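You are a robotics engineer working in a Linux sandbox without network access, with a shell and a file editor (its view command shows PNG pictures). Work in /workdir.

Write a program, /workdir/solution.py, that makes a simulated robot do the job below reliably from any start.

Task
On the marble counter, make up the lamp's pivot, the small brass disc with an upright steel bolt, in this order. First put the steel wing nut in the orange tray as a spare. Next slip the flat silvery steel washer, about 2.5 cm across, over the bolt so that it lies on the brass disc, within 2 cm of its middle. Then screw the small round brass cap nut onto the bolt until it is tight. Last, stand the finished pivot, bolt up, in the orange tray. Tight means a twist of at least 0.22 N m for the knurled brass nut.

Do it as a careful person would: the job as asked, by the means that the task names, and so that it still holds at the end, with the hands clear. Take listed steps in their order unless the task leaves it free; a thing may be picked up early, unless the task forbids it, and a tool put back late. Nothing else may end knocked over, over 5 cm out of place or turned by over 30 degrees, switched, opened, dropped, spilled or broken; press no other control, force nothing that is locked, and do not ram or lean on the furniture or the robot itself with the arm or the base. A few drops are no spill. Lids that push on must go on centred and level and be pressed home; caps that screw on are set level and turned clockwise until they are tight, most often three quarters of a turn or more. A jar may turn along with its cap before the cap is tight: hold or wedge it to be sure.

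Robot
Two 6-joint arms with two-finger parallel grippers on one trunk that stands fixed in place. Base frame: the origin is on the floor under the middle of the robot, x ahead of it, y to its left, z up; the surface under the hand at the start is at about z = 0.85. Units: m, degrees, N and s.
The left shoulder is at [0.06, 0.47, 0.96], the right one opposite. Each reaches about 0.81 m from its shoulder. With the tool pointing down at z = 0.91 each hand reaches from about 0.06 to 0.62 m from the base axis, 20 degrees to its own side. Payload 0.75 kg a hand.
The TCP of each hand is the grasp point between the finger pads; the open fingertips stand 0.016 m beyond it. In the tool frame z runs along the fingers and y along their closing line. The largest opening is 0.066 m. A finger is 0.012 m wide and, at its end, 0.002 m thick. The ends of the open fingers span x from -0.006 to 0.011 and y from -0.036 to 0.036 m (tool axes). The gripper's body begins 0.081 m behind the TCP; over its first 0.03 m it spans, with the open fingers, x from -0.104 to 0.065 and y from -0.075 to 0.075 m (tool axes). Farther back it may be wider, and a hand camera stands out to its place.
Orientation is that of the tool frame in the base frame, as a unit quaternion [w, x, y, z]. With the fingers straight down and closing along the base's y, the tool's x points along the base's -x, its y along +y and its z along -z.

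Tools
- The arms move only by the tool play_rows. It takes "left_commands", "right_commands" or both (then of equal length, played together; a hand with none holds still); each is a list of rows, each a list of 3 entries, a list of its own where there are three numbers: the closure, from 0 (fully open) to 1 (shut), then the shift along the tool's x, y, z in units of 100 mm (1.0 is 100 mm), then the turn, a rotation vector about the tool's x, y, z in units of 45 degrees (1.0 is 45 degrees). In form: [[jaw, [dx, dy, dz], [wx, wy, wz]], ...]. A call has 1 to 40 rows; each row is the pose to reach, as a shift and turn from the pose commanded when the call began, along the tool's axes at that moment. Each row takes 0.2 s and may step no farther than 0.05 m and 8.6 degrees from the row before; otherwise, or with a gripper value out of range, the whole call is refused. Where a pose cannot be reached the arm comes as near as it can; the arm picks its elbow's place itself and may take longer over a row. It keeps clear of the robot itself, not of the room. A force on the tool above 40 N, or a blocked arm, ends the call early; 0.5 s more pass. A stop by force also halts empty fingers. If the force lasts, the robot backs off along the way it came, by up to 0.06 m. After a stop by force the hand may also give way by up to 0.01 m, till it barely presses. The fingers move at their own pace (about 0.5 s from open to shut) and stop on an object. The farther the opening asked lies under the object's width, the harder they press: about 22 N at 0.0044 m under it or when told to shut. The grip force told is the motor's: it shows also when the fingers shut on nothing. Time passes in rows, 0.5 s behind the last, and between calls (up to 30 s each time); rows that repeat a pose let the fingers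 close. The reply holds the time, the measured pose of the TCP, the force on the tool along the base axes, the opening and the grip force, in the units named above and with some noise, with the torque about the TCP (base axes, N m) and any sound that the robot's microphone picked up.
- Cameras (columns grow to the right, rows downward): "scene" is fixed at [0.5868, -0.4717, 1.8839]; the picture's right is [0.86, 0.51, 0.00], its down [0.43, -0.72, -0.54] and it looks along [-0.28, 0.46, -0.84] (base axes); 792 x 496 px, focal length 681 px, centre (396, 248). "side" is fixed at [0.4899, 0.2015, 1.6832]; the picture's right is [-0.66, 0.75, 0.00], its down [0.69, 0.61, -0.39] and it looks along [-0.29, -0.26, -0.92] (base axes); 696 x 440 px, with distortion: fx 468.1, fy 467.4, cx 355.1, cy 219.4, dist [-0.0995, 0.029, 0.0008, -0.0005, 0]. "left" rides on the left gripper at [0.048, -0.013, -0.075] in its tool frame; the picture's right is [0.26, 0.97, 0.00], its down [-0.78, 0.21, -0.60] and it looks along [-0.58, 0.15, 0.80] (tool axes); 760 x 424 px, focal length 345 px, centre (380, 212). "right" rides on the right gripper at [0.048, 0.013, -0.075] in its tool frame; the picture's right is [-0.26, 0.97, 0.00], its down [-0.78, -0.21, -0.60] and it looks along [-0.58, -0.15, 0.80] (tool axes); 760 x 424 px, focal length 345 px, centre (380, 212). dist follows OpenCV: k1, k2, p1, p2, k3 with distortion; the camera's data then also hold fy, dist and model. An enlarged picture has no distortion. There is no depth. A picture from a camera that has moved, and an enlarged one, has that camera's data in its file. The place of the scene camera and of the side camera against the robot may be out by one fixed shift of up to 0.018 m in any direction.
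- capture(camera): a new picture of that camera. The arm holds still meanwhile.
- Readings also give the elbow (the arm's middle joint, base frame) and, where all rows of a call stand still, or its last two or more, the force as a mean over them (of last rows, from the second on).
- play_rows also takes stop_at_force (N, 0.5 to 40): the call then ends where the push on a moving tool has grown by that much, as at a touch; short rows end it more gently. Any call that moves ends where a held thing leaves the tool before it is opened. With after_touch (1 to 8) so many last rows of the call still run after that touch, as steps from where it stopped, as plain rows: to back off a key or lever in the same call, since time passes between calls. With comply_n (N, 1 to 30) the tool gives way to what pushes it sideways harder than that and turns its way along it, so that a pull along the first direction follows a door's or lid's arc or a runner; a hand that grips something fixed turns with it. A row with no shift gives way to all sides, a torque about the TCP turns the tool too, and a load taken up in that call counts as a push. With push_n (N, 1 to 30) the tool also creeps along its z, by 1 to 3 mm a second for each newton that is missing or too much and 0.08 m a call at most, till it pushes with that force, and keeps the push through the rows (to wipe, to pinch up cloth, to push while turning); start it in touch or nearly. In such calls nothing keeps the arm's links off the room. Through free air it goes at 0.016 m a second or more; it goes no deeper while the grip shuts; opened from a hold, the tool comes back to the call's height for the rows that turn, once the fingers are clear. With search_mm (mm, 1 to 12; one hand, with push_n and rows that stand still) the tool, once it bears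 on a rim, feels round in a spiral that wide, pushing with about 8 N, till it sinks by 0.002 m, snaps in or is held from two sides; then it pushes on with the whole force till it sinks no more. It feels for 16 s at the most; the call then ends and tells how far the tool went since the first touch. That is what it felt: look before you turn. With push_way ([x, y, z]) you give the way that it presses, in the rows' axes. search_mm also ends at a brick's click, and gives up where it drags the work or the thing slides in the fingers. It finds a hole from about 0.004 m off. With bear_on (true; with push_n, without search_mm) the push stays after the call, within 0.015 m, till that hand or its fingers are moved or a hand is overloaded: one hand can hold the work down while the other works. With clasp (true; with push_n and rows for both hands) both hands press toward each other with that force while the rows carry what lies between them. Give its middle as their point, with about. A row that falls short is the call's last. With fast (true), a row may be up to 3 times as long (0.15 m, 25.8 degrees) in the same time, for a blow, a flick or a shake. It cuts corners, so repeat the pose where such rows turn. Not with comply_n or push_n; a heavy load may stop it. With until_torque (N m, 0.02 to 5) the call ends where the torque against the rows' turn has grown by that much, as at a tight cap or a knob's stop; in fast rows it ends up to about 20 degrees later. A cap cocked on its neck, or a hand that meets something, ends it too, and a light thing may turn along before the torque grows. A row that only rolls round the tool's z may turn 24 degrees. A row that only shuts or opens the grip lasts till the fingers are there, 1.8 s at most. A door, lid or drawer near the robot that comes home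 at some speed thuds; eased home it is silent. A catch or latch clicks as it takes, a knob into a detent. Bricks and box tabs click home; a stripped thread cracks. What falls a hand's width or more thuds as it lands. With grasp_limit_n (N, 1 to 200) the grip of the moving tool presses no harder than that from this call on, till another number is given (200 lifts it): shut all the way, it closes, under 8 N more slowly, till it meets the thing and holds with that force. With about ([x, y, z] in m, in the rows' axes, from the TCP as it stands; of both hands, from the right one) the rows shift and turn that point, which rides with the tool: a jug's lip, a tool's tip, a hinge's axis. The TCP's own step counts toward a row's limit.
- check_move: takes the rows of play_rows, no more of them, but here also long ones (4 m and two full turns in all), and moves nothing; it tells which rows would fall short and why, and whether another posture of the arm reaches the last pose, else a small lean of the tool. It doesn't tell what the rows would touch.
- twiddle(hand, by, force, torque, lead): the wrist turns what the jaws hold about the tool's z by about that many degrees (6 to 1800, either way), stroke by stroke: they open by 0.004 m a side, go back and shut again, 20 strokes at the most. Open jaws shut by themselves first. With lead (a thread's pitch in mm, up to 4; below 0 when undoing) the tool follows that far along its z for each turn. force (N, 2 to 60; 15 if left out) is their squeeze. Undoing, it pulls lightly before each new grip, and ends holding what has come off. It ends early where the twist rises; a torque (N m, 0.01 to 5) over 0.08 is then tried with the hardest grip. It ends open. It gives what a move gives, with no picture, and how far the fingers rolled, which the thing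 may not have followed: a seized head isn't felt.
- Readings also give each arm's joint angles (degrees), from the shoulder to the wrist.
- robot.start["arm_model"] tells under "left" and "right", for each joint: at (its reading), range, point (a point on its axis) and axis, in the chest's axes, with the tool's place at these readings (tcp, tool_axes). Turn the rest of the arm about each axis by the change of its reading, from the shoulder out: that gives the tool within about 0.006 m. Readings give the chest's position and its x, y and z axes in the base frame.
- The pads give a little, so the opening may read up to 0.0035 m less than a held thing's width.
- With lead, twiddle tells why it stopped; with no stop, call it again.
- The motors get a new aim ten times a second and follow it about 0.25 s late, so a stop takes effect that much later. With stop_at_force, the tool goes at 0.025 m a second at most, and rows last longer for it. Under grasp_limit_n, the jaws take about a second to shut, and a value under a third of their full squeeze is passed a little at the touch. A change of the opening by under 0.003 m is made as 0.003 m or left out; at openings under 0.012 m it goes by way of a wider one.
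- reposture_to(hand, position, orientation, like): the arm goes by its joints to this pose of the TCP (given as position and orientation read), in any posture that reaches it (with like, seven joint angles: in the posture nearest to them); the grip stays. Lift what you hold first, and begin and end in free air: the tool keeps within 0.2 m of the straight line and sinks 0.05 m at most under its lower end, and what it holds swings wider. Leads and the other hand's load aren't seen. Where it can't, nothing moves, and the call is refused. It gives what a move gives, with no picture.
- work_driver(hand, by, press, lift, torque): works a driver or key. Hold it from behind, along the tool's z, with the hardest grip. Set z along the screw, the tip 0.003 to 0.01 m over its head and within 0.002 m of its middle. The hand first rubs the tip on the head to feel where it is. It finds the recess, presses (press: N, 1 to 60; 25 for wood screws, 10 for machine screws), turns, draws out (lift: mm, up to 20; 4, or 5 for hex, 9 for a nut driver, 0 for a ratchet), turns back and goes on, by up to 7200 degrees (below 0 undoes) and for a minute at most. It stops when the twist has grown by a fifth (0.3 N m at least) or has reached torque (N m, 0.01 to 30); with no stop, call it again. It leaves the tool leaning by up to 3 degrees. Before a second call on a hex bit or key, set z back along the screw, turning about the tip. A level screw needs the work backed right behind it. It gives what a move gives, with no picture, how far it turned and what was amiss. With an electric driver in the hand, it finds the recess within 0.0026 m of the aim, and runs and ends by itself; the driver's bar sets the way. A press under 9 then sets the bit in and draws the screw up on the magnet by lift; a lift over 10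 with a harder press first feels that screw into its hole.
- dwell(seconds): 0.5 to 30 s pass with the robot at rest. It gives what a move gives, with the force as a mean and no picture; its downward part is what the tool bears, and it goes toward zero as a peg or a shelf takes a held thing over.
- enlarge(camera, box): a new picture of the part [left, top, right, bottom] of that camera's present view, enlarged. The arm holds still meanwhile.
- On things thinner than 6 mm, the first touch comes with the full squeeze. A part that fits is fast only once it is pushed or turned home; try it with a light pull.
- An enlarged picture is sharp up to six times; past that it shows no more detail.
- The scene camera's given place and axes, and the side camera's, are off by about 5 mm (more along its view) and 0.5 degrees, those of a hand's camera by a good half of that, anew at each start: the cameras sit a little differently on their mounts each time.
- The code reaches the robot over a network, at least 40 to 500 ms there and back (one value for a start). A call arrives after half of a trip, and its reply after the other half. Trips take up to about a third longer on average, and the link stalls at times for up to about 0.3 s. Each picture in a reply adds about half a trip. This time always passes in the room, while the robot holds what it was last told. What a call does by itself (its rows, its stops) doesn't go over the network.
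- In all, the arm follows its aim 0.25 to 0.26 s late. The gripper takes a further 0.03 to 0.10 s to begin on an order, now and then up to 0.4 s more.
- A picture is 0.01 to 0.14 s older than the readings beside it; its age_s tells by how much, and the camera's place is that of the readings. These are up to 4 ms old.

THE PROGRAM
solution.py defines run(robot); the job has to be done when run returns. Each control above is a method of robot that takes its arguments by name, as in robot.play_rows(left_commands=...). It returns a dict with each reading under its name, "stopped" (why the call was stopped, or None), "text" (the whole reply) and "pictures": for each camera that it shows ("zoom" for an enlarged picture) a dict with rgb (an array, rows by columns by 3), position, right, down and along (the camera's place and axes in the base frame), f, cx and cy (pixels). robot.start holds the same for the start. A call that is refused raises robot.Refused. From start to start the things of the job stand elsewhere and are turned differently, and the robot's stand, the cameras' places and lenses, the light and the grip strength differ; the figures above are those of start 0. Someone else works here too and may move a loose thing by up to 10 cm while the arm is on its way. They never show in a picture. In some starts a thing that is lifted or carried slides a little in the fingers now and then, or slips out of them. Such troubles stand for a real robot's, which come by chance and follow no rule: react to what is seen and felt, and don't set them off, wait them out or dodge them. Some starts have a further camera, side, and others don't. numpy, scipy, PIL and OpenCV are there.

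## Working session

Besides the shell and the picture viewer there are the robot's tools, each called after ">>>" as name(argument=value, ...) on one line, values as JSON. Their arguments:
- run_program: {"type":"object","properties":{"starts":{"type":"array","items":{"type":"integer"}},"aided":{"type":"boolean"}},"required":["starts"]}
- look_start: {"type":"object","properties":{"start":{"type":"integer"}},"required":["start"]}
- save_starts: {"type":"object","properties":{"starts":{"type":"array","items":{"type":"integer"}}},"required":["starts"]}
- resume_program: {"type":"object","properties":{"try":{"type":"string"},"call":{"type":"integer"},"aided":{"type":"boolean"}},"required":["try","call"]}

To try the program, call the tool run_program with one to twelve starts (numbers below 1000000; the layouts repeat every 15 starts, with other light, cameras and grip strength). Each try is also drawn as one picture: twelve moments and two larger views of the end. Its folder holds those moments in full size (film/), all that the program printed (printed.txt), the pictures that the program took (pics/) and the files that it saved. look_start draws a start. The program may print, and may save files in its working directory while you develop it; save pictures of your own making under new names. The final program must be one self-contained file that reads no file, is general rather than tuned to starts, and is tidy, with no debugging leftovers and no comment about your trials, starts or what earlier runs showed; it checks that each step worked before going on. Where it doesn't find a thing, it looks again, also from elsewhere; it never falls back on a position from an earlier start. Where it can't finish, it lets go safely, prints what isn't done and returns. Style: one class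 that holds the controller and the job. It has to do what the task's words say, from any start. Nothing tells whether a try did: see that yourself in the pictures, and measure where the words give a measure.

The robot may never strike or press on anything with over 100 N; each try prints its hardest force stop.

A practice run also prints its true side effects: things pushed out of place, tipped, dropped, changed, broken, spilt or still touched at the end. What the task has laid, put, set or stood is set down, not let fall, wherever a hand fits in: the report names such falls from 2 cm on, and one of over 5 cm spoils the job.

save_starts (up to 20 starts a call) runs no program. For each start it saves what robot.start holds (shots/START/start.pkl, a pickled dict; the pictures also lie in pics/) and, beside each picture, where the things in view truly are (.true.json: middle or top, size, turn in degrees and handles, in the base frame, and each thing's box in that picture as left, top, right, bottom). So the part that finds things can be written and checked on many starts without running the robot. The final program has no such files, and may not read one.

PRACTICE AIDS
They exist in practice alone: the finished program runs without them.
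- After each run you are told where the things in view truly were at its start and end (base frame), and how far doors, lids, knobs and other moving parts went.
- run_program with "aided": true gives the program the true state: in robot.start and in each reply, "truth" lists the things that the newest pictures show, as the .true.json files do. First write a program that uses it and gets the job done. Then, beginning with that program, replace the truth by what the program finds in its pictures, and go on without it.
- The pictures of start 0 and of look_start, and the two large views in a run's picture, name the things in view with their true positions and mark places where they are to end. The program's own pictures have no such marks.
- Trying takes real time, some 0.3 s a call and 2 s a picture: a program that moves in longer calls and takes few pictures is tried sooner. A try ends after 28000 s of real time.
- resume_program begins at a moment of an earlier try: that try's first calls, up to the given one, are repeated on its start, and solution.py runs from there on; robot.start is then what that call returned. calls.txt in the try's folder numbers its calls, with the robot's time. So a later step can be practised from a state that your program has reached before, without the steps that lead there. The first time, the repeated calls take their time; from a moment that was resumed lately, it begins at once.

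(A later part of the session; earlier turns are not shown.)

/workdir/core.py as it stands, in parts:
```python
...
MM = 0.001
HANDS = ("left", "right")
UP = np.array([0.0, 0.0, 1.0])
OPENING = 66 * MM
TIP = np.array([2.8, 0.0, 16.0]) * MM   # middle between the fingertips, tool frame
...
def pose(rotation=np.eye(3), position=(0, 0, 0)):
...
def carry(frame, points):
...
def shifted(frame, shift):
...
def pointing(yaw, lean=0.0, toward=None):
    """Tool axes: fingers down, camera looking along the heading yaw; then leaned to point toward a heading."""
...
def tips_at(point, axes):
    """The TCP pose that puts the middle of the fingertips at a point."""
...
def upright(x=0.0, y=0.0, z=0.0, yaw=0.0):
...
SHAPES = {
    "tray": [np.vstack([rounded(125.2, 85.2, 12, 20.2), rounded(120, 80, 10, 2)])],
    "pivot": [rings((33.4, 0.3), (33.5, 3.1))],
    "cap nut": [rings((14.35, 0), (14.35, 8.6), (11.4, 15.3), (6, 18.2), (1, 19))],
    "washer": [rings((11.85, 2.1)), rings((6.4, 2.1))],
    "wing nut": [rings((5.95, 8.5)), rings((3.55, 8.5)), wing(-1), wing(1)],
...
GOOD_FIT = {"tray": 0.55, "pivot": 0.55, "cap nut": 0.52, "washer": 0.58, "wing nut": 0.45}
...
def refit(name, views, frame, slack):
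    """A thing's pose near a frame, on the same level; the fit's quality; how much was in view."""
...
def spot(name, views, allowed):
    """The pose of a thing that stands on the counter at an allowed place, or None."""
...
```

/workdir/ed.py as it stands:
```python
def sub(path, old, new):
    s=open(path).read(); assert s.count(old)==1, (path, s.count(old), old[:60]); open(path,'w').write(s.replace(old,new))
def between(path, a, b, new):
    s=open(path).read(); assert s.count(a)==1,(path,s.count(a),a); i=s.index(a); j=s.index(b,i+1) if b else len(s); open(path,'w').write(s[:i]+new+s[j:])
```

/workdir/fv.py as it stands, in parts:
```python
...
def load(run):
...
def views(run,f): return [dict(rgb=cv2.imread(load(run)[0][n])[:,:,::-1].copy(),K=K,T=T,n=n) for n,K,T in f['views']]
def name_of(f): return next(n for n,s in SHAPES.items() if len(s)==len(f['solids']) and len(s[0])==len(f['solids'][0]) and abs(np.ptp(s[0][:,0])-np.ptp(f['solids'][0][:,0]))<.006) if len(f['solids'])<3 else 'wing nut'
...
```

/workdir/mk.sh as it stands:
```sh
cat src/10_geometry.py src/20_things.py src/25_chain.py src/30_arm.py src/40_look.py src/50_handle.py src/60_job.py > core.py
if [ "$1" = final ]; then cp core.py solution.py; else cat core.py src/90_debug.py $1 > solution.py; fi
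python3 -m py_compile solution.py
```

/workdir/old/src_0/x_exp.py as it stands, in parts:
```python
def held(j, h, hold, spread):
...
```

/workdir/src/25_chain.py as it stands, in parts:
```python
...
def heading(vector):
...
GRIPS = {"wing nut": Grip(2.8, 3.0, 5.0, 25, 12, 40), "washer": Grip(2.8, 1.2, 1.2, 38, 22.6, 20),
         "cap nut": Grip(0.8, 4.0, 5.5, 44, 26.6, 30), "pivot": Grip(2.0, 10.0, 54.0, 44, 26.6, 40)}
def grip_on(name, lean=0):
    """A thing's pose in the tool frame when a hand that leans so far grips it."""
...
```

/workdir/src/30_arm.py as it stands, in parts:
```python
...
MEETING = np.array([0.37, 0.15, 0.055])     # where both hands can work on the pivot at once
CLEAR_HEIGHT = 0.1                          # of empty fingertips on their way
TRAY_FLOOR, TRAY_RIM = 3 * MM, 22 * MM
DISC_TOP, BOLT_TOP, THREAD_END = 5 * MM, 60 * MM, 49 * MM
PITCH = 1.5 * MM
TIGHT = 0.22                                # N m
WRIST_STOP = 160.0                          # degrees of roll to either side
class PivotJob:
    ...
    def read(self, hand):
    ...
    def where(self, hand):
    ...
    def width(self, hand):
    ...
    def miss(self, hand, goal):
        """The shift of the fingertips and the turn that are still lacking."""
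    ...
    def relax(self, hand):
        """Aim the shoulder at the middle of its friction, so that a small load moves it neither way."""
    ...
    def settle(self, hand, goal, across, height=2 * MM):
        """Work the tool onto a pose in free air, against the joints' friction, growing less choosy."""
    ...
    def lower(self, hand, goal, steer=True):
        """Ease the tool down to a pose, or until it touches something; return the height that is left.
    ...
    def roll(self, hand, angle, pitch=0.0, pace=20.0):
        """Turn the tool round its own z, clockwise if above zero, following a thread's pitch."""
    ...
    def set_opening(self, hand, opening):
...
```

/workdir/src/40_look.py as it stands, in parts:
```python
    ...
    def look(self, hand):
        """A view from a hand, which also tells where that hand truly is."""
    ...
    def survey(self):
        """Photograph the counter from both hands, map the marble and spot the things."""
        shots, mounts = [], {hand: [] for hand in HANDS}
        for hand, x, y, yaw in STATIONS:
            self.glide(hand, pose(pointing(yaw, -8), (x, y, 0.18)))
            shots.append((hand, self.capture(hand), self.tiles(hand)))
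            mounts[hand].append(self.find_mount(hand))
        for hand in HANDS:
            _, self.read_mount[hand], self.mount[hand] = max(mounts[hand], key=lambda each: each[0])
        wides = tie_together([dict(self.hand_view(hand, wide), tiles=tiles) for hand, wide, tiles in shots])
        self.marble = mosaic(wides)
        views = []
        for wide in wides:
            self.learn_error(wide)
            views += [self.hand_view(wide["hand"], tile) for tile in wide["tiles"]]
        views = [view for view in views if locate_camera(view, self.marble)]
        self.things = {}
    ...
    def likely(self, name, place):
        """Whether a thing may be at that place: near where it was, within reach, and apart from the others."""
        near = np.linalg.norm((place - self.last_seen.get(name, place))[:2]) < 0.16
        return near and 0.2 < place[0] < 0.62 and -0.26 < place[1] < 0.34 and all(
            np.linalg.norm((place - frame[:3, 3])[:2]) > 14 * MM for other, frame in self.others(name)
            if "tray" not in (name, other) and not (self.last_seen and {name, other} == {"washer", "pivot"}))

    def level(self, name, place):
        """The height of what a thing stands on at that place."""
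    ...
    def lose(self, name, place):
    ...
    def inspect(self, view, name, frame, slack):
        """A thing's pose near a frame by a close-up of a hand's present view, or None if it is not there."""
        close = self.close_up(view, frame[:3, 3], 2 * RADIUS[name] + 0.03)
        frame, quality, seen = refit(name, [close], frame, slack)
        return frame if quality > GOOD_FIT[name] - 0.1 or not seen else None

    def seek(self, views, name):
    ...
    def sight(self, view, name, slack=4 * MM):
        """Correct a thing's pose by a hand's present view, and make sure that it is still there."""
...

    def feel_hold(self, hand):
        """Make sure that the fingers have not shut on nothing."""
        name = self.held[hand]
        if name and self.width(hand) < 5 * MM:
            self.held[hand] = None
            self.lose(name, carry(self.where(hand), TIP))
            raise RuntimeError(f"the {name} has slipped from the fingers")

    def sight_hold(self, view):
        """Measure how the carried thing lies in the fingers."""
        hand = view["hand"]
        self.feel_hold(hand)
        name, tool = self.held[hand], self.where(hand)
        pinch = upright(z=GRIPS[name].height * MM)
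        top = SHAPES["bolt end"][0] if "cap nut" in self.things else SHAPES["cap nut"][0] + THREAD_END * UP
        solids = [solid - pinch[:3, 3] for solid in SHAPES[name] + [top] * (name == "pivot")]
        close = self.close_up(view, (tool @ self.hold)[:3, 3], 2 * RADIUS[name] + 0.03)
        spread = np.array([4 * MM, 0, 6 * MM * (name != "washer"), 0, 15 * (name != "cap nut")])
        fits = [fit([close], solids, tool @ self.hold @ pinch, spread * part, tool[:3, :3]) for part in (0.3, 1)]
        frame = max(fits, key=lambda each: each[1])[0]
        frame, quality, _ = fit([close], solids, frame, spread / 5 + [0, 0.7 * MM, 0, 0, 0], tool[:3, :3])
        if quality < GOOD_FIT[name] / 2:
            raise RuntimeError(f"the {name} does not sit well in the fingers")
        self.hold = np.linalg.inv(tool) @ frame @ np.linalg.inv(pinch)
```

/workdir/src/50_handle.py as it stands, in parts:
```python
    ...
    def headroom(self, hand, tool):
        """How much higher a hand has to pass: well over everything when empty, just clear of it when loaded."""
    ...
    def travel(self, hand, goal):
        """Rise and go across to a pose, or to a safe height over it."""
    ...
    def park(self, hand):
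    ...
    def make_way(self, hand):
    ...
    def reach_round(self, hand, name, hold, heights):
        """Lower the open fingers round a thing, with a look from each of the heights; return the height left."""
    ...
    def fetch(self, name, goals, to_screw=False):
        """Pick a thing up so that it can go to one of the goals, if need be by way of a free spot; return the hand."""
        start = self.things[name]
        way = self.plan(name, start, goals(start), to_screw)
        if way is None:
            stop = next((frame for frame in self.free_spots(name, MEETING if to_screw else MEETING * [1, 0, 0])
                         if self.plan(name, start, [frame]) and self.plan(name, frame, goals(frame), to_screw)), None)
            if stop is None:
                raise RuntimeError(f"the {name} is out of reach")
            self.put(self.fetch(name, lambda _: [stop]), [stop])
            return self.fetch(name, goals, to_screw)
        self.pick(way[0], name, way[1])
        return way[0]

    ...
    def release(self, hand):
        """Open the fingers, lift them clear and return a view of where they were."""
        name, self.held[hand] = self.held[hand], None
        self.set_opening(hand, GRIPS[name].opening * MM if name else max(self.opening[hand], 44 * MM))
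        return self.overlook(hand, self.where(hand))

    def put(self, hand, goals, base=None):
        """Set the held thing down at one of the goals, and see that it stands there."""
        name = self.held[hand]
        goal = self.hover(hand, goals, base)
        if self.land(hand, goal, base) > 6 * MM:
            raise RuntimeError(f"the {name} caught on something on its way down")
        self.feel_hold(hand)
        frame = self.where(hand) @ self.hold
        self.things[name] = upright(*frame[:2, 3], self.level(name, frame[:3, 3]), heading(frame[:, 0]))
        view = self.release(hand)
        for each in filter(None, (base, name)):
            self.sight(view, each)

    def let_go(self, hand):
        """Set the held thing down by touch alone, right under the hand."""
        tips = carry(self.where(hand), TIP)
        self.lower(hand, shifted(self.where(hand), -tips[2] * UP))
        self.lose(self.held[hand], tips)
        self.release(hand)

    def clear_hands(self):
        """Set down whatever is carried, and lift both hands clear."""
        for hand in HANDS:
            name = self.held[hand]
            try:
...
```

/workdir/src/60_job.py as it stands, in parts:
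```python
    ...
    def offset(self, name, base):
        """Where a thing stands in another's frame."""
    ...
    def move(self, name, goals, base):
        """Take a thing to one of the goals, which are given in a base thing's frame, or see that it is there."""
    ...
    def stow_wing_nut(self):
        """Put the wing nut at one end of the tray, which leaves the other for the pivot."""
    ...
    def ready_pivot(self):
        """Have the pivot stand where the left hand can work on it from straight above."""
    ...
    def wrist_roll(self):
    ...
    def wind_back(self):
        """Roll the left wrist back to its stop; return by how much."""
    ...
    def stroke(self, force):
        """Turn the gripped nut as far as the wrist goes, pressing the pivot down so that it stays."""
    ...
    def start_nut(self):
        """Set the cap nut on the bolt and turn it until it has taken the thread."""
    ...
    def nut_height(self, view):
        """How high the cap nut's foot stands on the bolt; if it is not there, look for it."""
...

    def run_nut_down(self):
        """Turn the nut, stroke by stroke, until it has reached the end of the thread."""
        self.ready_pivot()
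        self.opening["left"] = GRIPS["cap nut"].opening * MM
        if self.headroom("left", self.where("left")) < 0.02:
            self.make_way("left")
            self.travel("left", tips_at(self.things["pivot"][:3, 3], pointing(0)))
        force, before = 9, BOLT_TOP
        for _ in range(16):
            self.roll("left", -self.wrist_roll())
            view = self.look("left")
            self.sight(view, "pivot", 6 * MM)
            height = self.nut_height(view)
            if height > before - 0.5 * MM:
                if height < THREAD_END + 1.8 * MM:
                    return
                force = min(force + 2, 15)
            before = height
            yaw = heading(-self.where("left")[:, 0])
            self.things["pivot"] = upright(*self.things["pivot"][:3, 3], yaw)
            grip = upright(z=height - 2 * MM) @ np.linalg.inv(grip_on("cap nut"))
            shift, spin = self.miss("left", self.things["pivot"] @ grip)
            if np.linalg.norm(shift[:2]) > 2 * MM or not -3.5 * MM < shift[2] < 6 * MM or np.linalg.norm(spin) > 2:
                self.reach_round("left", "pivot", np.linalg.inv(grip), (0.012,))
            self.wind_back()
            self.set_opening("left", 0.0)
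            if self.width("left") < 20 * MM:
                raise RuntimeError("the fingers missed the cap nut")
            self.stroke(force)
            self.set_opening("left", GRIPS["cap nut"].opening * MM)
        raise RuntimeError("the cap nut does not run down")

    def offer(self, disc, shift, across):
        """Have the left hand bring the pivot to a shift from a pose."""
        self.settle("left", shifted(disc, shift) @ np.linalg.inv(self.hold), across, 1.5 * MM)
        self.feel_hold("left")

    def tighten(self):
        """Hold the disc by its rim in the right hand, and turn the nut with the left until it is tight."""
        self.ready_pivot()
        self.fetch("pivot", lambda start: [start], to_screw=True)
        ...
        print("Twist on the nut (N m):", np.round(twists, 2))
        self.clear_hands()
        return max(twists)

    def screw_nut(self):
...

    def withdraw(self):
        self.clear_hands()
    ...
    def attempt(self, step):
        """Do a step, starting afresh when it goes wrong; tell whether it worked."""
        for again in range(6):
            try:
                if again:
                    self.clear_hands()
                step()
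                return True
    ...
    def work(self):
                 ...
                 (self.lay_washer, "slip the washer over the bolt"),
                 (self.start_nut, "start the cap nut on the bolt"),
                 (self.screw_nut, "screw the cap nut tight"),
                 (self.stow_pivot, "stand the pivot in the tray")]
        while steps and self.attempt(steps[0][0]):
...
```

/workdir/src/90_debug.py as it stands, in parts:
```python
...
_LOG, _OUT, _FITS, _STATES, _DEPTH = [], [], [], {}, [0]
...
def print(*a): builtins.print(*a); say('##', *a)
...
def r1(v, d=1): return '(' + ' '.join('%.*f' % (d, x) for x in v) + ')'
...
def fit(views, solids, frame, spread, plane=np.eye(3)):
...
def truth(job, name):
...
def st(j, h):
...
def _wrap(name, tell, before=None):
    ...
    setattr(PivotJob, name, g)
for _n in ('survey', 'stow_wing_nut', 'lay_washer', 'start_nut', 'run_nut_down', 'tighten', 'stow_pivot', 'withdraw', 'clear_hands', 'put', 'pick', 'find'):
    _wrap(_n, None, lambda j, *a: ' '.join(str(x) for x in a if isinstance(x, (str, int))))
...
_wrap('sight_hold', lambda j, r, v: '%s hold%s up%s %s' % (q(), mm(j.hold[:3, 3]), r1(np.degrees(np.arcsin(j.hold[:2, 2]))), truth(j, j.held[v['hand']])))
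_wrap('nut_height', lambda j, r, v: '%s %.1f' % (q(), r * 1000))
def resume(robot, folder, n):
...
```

View /workdir/v/a.jpg

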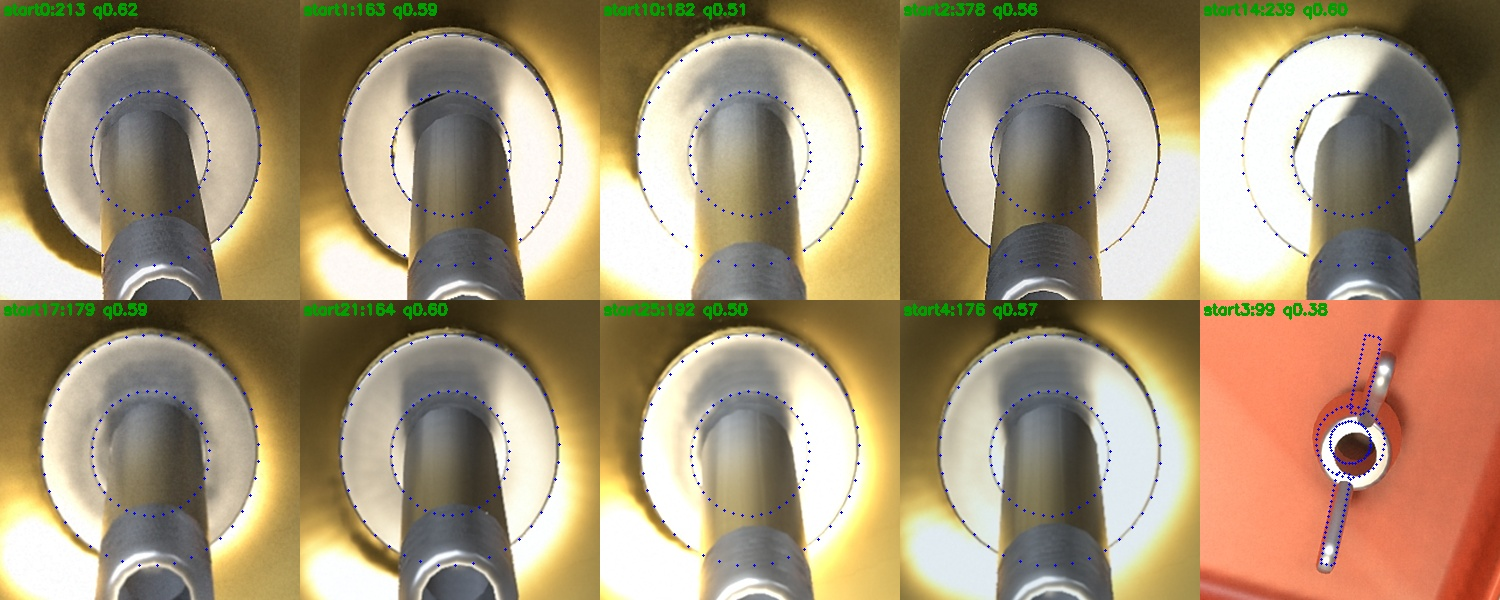

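```bash
cd /workdir && cat > neg.py <<'E'
from fv import *
import os
for run in sorted(os.listdir('runs')):
    if run[:3] not in('017','018'): continue
    fits=load(run)[1]; lines=open(f'runs/{run}/out.txt').read().split('\n')
    done=[int(l.split()[0]) for l in lines if '## Done' in l]
    if len(done)<3: continue
    out=[run]
    piv=[f for f in fits if done[0]<f['at']<done[2]-3 and len(f['solids'])==1 and name_of(f)=='pivot' and len(f['views'])==1 and f['spread'][2]==0]
    out.append('bare '+' '.join('%.2f/%.1f'%refit('washer',views(run,f),f['result'][0]@upright(z=DISC_TOP),4*MM)[1:] for f in piv[:2]))
    tr=[f for f in fits if done[0]<f['at']<done[1]-3 and len(f['solids'])==1 and name_of(f)=='tray']
    w=[f for f in fits if f['at']==done[1]][-1]
    out.append('empty '+' '.join('%.2f/%.1f'%refit('wing nut',views(run,f),f['result'][0]@upright(x,0,TRAY_FLOOR,90),4*MM)[1:] for f in [[f for f in fits if f['at']==done[1]-1][-1]] for x in (-.034,.034)))
    v=views(run,w); out.append('wing %.2f'%w['result'][1]+' again %.2f'%refit('wing nut',v,w['result'][0],4*MM)[1])
    f=[f for f in fits if f['at']==done[1]-1][-1]; s=spot('wing nut',views(run,f),lambda p:True); out.append('spot %s'%(None if s is None else ((s-w['result'][0])[:2,3]*1000).round(1)))
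    print(*out,sep=' | ')
E
python3 neg.py
```

```text
017_start0 | bare 0.32/1.0 0.33/1.0 | empty 0.05/1.0 0.75/1.0 | wing 0.72 again 0.72 | spot [ 1.  -0.8]
017_start1 | bare 0.29/1.0 0.36/1.0 | empty 0.44/1.0 0.11/0.2 | wing 0.74 again 0.74 | spot [ 0.1 -0.4]
017_start10 | bare 0.27/1.0 0.26/1.0 | empty 0.08/0.2 0.43/1.0 | wing 0.64 again 0.64 | spot [2.3 2.2]
017_start2 | bare 0.15/1.0 0.00/0.0 | empty 0.78/1.0 0.02/0.8 | wing 0.73 again 0.73 | spot [ 0.5 -0.6]
017_start3 | bare 0.28/1.0 0.33/1.0 | empty 0.03/0.9 0.78/1.0 | wing 0.38 again 0.75 | spot [2.3 1.6]
017_start5 | bare 0.34/1.0 0.36/1.0 | empty 0.77/1.0 0.04/0.8 | wing 0.74 again 0.74 | spot [ 0.7 -0.3]
017_start6 | bare 0.35/1.0 0.30/1.0 | empty 0.50/1.0 0.04/0.8 | wing 0.65 again 0.65 | spot [ 1.2 -1.8]
017_start8 | bare 0.30/1.0 0.31/1.0 | empty 0.73/1.0 0.05/1.0 | wing 0.74 again 0.74 | spot [0.3 0.8]
018_start11 | bare 0.17/1.0 0.23/1.0 | empty 0.00/0.0 0.45/1.0 | wing 0.66 again 0.66 | spot [1.5 1.8]
018_start12 | bare 0.28/1.0 0.31/1.0 | empty 0.00/0.0 0.42/1.0 | wing 0.70 again 0.70 | spot [1.7 1.4]
018_start13 | bare 0.19/1.0 0.26/1.0 | empty 0.05/0.9 0.38/1.0 | wing 0.72 again 0.72 | spot [ 0.8 -0.9]
018_start14 | bare 0.10/1.0 0.16/1.0 | empty 0.78/1.0 0.03/0.8 | wing 0.72 again 0.72 | spot [ 0.7 -0.3]
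018_start17 | bare 0.41/1.0 0.43/1.0 | empty 0.76/1.0 0.04/1.0 | wing 0.74 again 0.74 | spot [ 0.6 -0.5]
018_start21 | bare 0.32/1.0 0.29/1.0 | empty 0.51/1.0 0.02/0.8 | wing 0.66 again 0.66 | spot [ 1.  -1.9]
018_start25 | bare 0.33/1.0 0.27/1.0 | empty 0.00/0.0 0.38/1.0 | wing 0.64 again 0.64 | spot [1.7 1.8]
018_start4 | bare 0.23/1.0 0.31/1.0 | empty 0.02/1.0 0.76/1.0 | wing 0.75 again 0.75 | spot [ 0.1 -0.8]
018_start7 | bare 0.28/1.0 0.30/1.0 | empty 0.78/1.0 0.03/1.0 | wing 0.77 again 0.77 | spot [ 0.3 -0.6]
018_start9 | bare 0.19/1.0 0.28/1.0 | empty 0.77/1.0 0.03/0.9 | wing 0.74 again 0.74 | spot [ 0.7 -0.3]
```

```bash
cd /workdir && cat > p2.py <<'E'
from ed import *
K='src/40_look.py'; H='src/50_handle.py'; J='src/60_job.py'
sub(K,'''and not (self.last_seen and {name, other} == {"washer", "pivot"}))''','''and {name, other} != {"washer", "pivot"})''')
sub(K,'''        frame, quality, seen = refit(name, [close], frame, slack)
        return frame if quality > GOOD_FIT[name] - 0.1 or not seen else None
''','''        first = refit(name, [close], frame, slack)
        frame, quality, seen = max(first, refit(name, [close], first[0], slack), key=lambda each: each[1])
        needed = GOOD_FIT[name] - (0.17 if frame[2, 3] > 4 * MM else 0.1)     # on the disc, the bolt hides a part
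        return frame if quality > needed or not seen else None
''')
between(K,'    def feel_hold','    def sight_hold','''    def part_with(self, hand):
        """Note that the carried thing should now stand right under the hand."""
        name, self.held[hand] = self.held[hand], None
        frame = self.where(hand) @ self.hold
        self.things[name] = upright(*frame[:2, 3], self.level(name, frame[:3, 3]), heading(frame[:, 0]))

    def feel_hold(self, hand):
        """Make sure that the fingers have not shut on nothing."""
        name = self.held[hand]
        if name and self.width(hand) < 5 * MM:
            self.part_with(hand)
            raise RuntimeError(f"the {name} has slipped from the fingers")

''')
sub(H,'''            if stop is None:
''','''            if stop is None:
                self.lose(name, start[:3, 3])
''')
sub(H,'''        name, self.held[hand] = self.held[hand], None
        self.set_opening''','''        name = self.held[hand]
        if name:
            self.part_with(hand)
        self.set_opening''')
sub(H,'''        frame = self.where(hand) @ self.hold
        self.things[name] = upright(*frame[:2, 3], self.level(name, frame[:3, 3]), heading(frame[:, 0]))
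''','')
between(H,'    def let_go','    def clear_hands','''    def let_go(self, hand):
        """Set the held thing down by touch alone, right under the hand."""
        tool = self.where(hand)
        self.lower(hand, shifted(tool, -carry(tool, TIP)[2] * UP))
        self.release(hand)

''')
sub('src/30_arm.py','''TRAY_FLOOR, TRAY_RIM = 3 * MM, 22 * MM
''','''TRAY_FLOOR, TRAY_RIM = 3 * MM, 22 * MM
TRAY_INSIDE = np.array([56, 36]) * MM       # half the length and width
''')
between(J,'    def run_nut_down','    def withdraw','''    def run_nut_down(self):
        """Turn the nut, stroke by stroke, until it has stayed at the end of the thread for two strokes."""
        self.opening["left"] = GRIPS["cap nut"].opening * MM
        if self.headroom("left", self.where("left")) < 0.02:
            self.make_way("left")
            self.travel("left", tips_at(self.things["pivot"][:3, 3], pointing(0)))
        force, heights = 9, [BOLT_TOP]
        for _ in range(18):
            self.roll("left", -self.wrist_roll())
            view = self.look("left")
            self.sight(view, "pivot", 6 * MM)
            heights.append(self.nut_height(view))
            if sum(height < THREAD_END + 1.8 * MM for height in heights) > 2:
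                return
            if heights[-1] > max(heights[-2] - 0.5 * MM, THREAD_END + 1.8 * MM):
                force = min(force + 2, 15)
            self.things["pivot"] = upright(*self.things["pivot"][:3, 3], heading(-self.where("left")[:, 0]))
            grip = upright(z=heights[-1] - 2 * MM) @ np.linalg.inv(grip_on("cap nut"))
            shift, spin = self.miss("left", self.things["pivot"] @ grip)
            if np.linalg.norm(shift[:2]) > 2 * MM or not -3.5 * MM < shift[2] < 6 * MM or np.linalg.norm(spin) > 2:
                self.reach_round("left", "pivot", np.linalg.inv(grip), (0.012,))
            self.wind_back()
            self.set_opening("left", 0.0)
            if self.width("left") < 20 * MM:
                raise RuntimeError("the fingers missed the cap nut")
            self.stroke(force)
            self.set_opening("left", GRIPS["cap nut"].opening * MM)
        raise RuntimeError("the cap nut does not run down")

    def offer(self, disc, shift, across):
        """Have the left hand bring the pivot to a shift from a pose, which is given in the right tool's frame."""
        self.settle("left", shifted(self.where("right") @ disc, shift) @ np.linalg.inv(self.hold), across, 1.5 * MM)
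        self.feel_hold("left")

    def twist(self, axis):
        """Turn the nut until the twist between the hands is ample or has passed its peak; return its highest."""
        twists = [0.0]
        while sum(twist > TIGHT / 2 for twist in twists) < 9 and self.wrist_roll() < WRIST_STOP - 5:
            self.roll("left", 5.0, pace=3.0)
            twists.append((np.array(self.state["left_wrist_torque"]) - self.state["right_wrist_torque"]) @ axis / 2)
            if max(twists) > np.clip(twists[-1] + 0.02, 1.3 * TIGHT, 1.7 * TIGHT):
                break
        return max(twists)

    def tighten(self):
        """Hold the disc by its rim in the right hand, and turn the nut with the left; return the twist reached."""
        self.fetch("pivot", lambda start: [start], to_screw=True)
        away = heading(MEETING - self.arms["right"][0])
        jaws = pointing(away, 47)
        axis, forward = -jaws[:, 0], jaws[:, 2]
        axes = pointing(away - 75, -43, away) @ self.hold[:3, :3]
        ready = pose(axes, MEETING + 0.03 * axis)
        self.travel("left", ready @ np.linalg.inv(self.hold))
        self.sight_hold(self.look("left"))
        self.settle("left", ready @ np.linalg.inv(self.hold), 1.5 * MM)
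        self.opening["right"] = OPENING
        self.travel("right", tips_at(MEETING - 0.07 * forward, jaws))
        between = TIP + [2 * MM, 0, -0.03]
        disc = pose(jaws.T @ axes, between)
        try:
            for ahead in (-0.04, 0.0, 0.03):
                self.look("right")
                self.settle("right", tips_at(MEETING + ahead * forward, jaws), 2.5 * MM, 3 * MM)
            self.relax("right")
            for above in (0.018, 0.009):
                self.sight_hold(self.look("left"))
                believed = self.where("left") @ self.hold
                seen, quality, _ = fit([self.look("right")], SHAPES["pivot"], believed, [5 * MM] * 3)
                if quality < GOOD_FIT["pivot"] - 0.1:
                    raise RuntimeError("the disc does not show between the fingers")
                disc[:3, 3] = between + (believed - seen)[:3, 3] @ jaws
                self.offer(disc, above * axis, 0.4 * MM)
            self.offer(disc, 0 * axis, MM)
            self.offer(disc, 0.012 * forward, MM)
            self.relax("left")
            self.set_opening("right", 0.0)
            if self.width("right") < 58 * MM:
                raise RuntimeError("the fingers missed the disc's rim")
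            return self.twist(axis)
        finally:
            self.set_opening("right", OPENING)
            self.relax("right")
            for above in (0.0, 0.015, 0.03):
                if ((self.where("left") @ self.hold - self.where("right") @ disc)[:3, 3]) @ axis < above + 6 * MM:
                    self.offer(disc, above * axis, 2 * MM)
            self.settle("right", tips_at(MEETING - 0.07 * forward, jaws), 0.01, 0.01)
            self.park("right")

    def screw_nut(self):
        self.ready_pivot()
        if self.things.get("cap nut") is not None:
            self.start_nut()
        self.run_nut_down()
        twist = self.tighten()
        print(f"Twist on the cap nut: {twist:.2f} N m.")
        if twist < 1.1 * TIGHT:
            raise RuntimeError("the cap nut is not tight yet")

    def stow_pivot(self):
        """Stand the pivot in the end of the tray that the wing nut leaves free."""
        self.stow_wing_nut()
        end = np.sign(self.offset("wing nut", "tray")[0])
        self.move("pivot", [upright(-17 * MM * end, 0, TRAY_FLOOR)], "tray")

''')
sub(J,'''        self.clear_hands()
        for hand in HANDS:
            self.park''','''        for hand in HANDS:
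            self.park''')
sub(J,'''        for again in range(6):
            try:
                if again:
                    self.clear_hands()
''','''        for _ in range(7):
            try:
                self.clear_hands()
''')
sub(J,'''                 (self.start_nut, "start the cap nut on the bolt"),
''','')
sub(J,'''"stand the pivot in the tray")]''','''"stand the pivot in the tray"),
                 (self.stow_pivot, "see that both stand in the tray")]''')
sub('src/90_debug.py',"'start_nut', 'run_nut_down'","'screw_nut', 'start_nut', 'run_nut_down'")
sub('src/90_debug.py',"_wrap('nut_height'","""_wrap('pivot_follows', lambda j, r: '%s stays %.2f follows %.2f %s' % (r, _FITS[-2]['result'][1], _FITS[-1]['result'][1], truth(j, 'pivot')))
_wrap('twist', lambda j, r, a: r1([(np.array(o['left_wrist_torque']) - o['right_wrist_torque']) @ a / 2 for _, _, o in _LOG[-14:] if o.get('right_grip_force', 0) > 5], 2) + st(j, 'left'))
_wrap('nut_height'""")
sub('src/90_debug.py',"'put', 'pick', 'find'","'put', 'pick', 'let_go'")
E
python3 p2.py && sh mk.sh && echo ok
```

```text
ok
```

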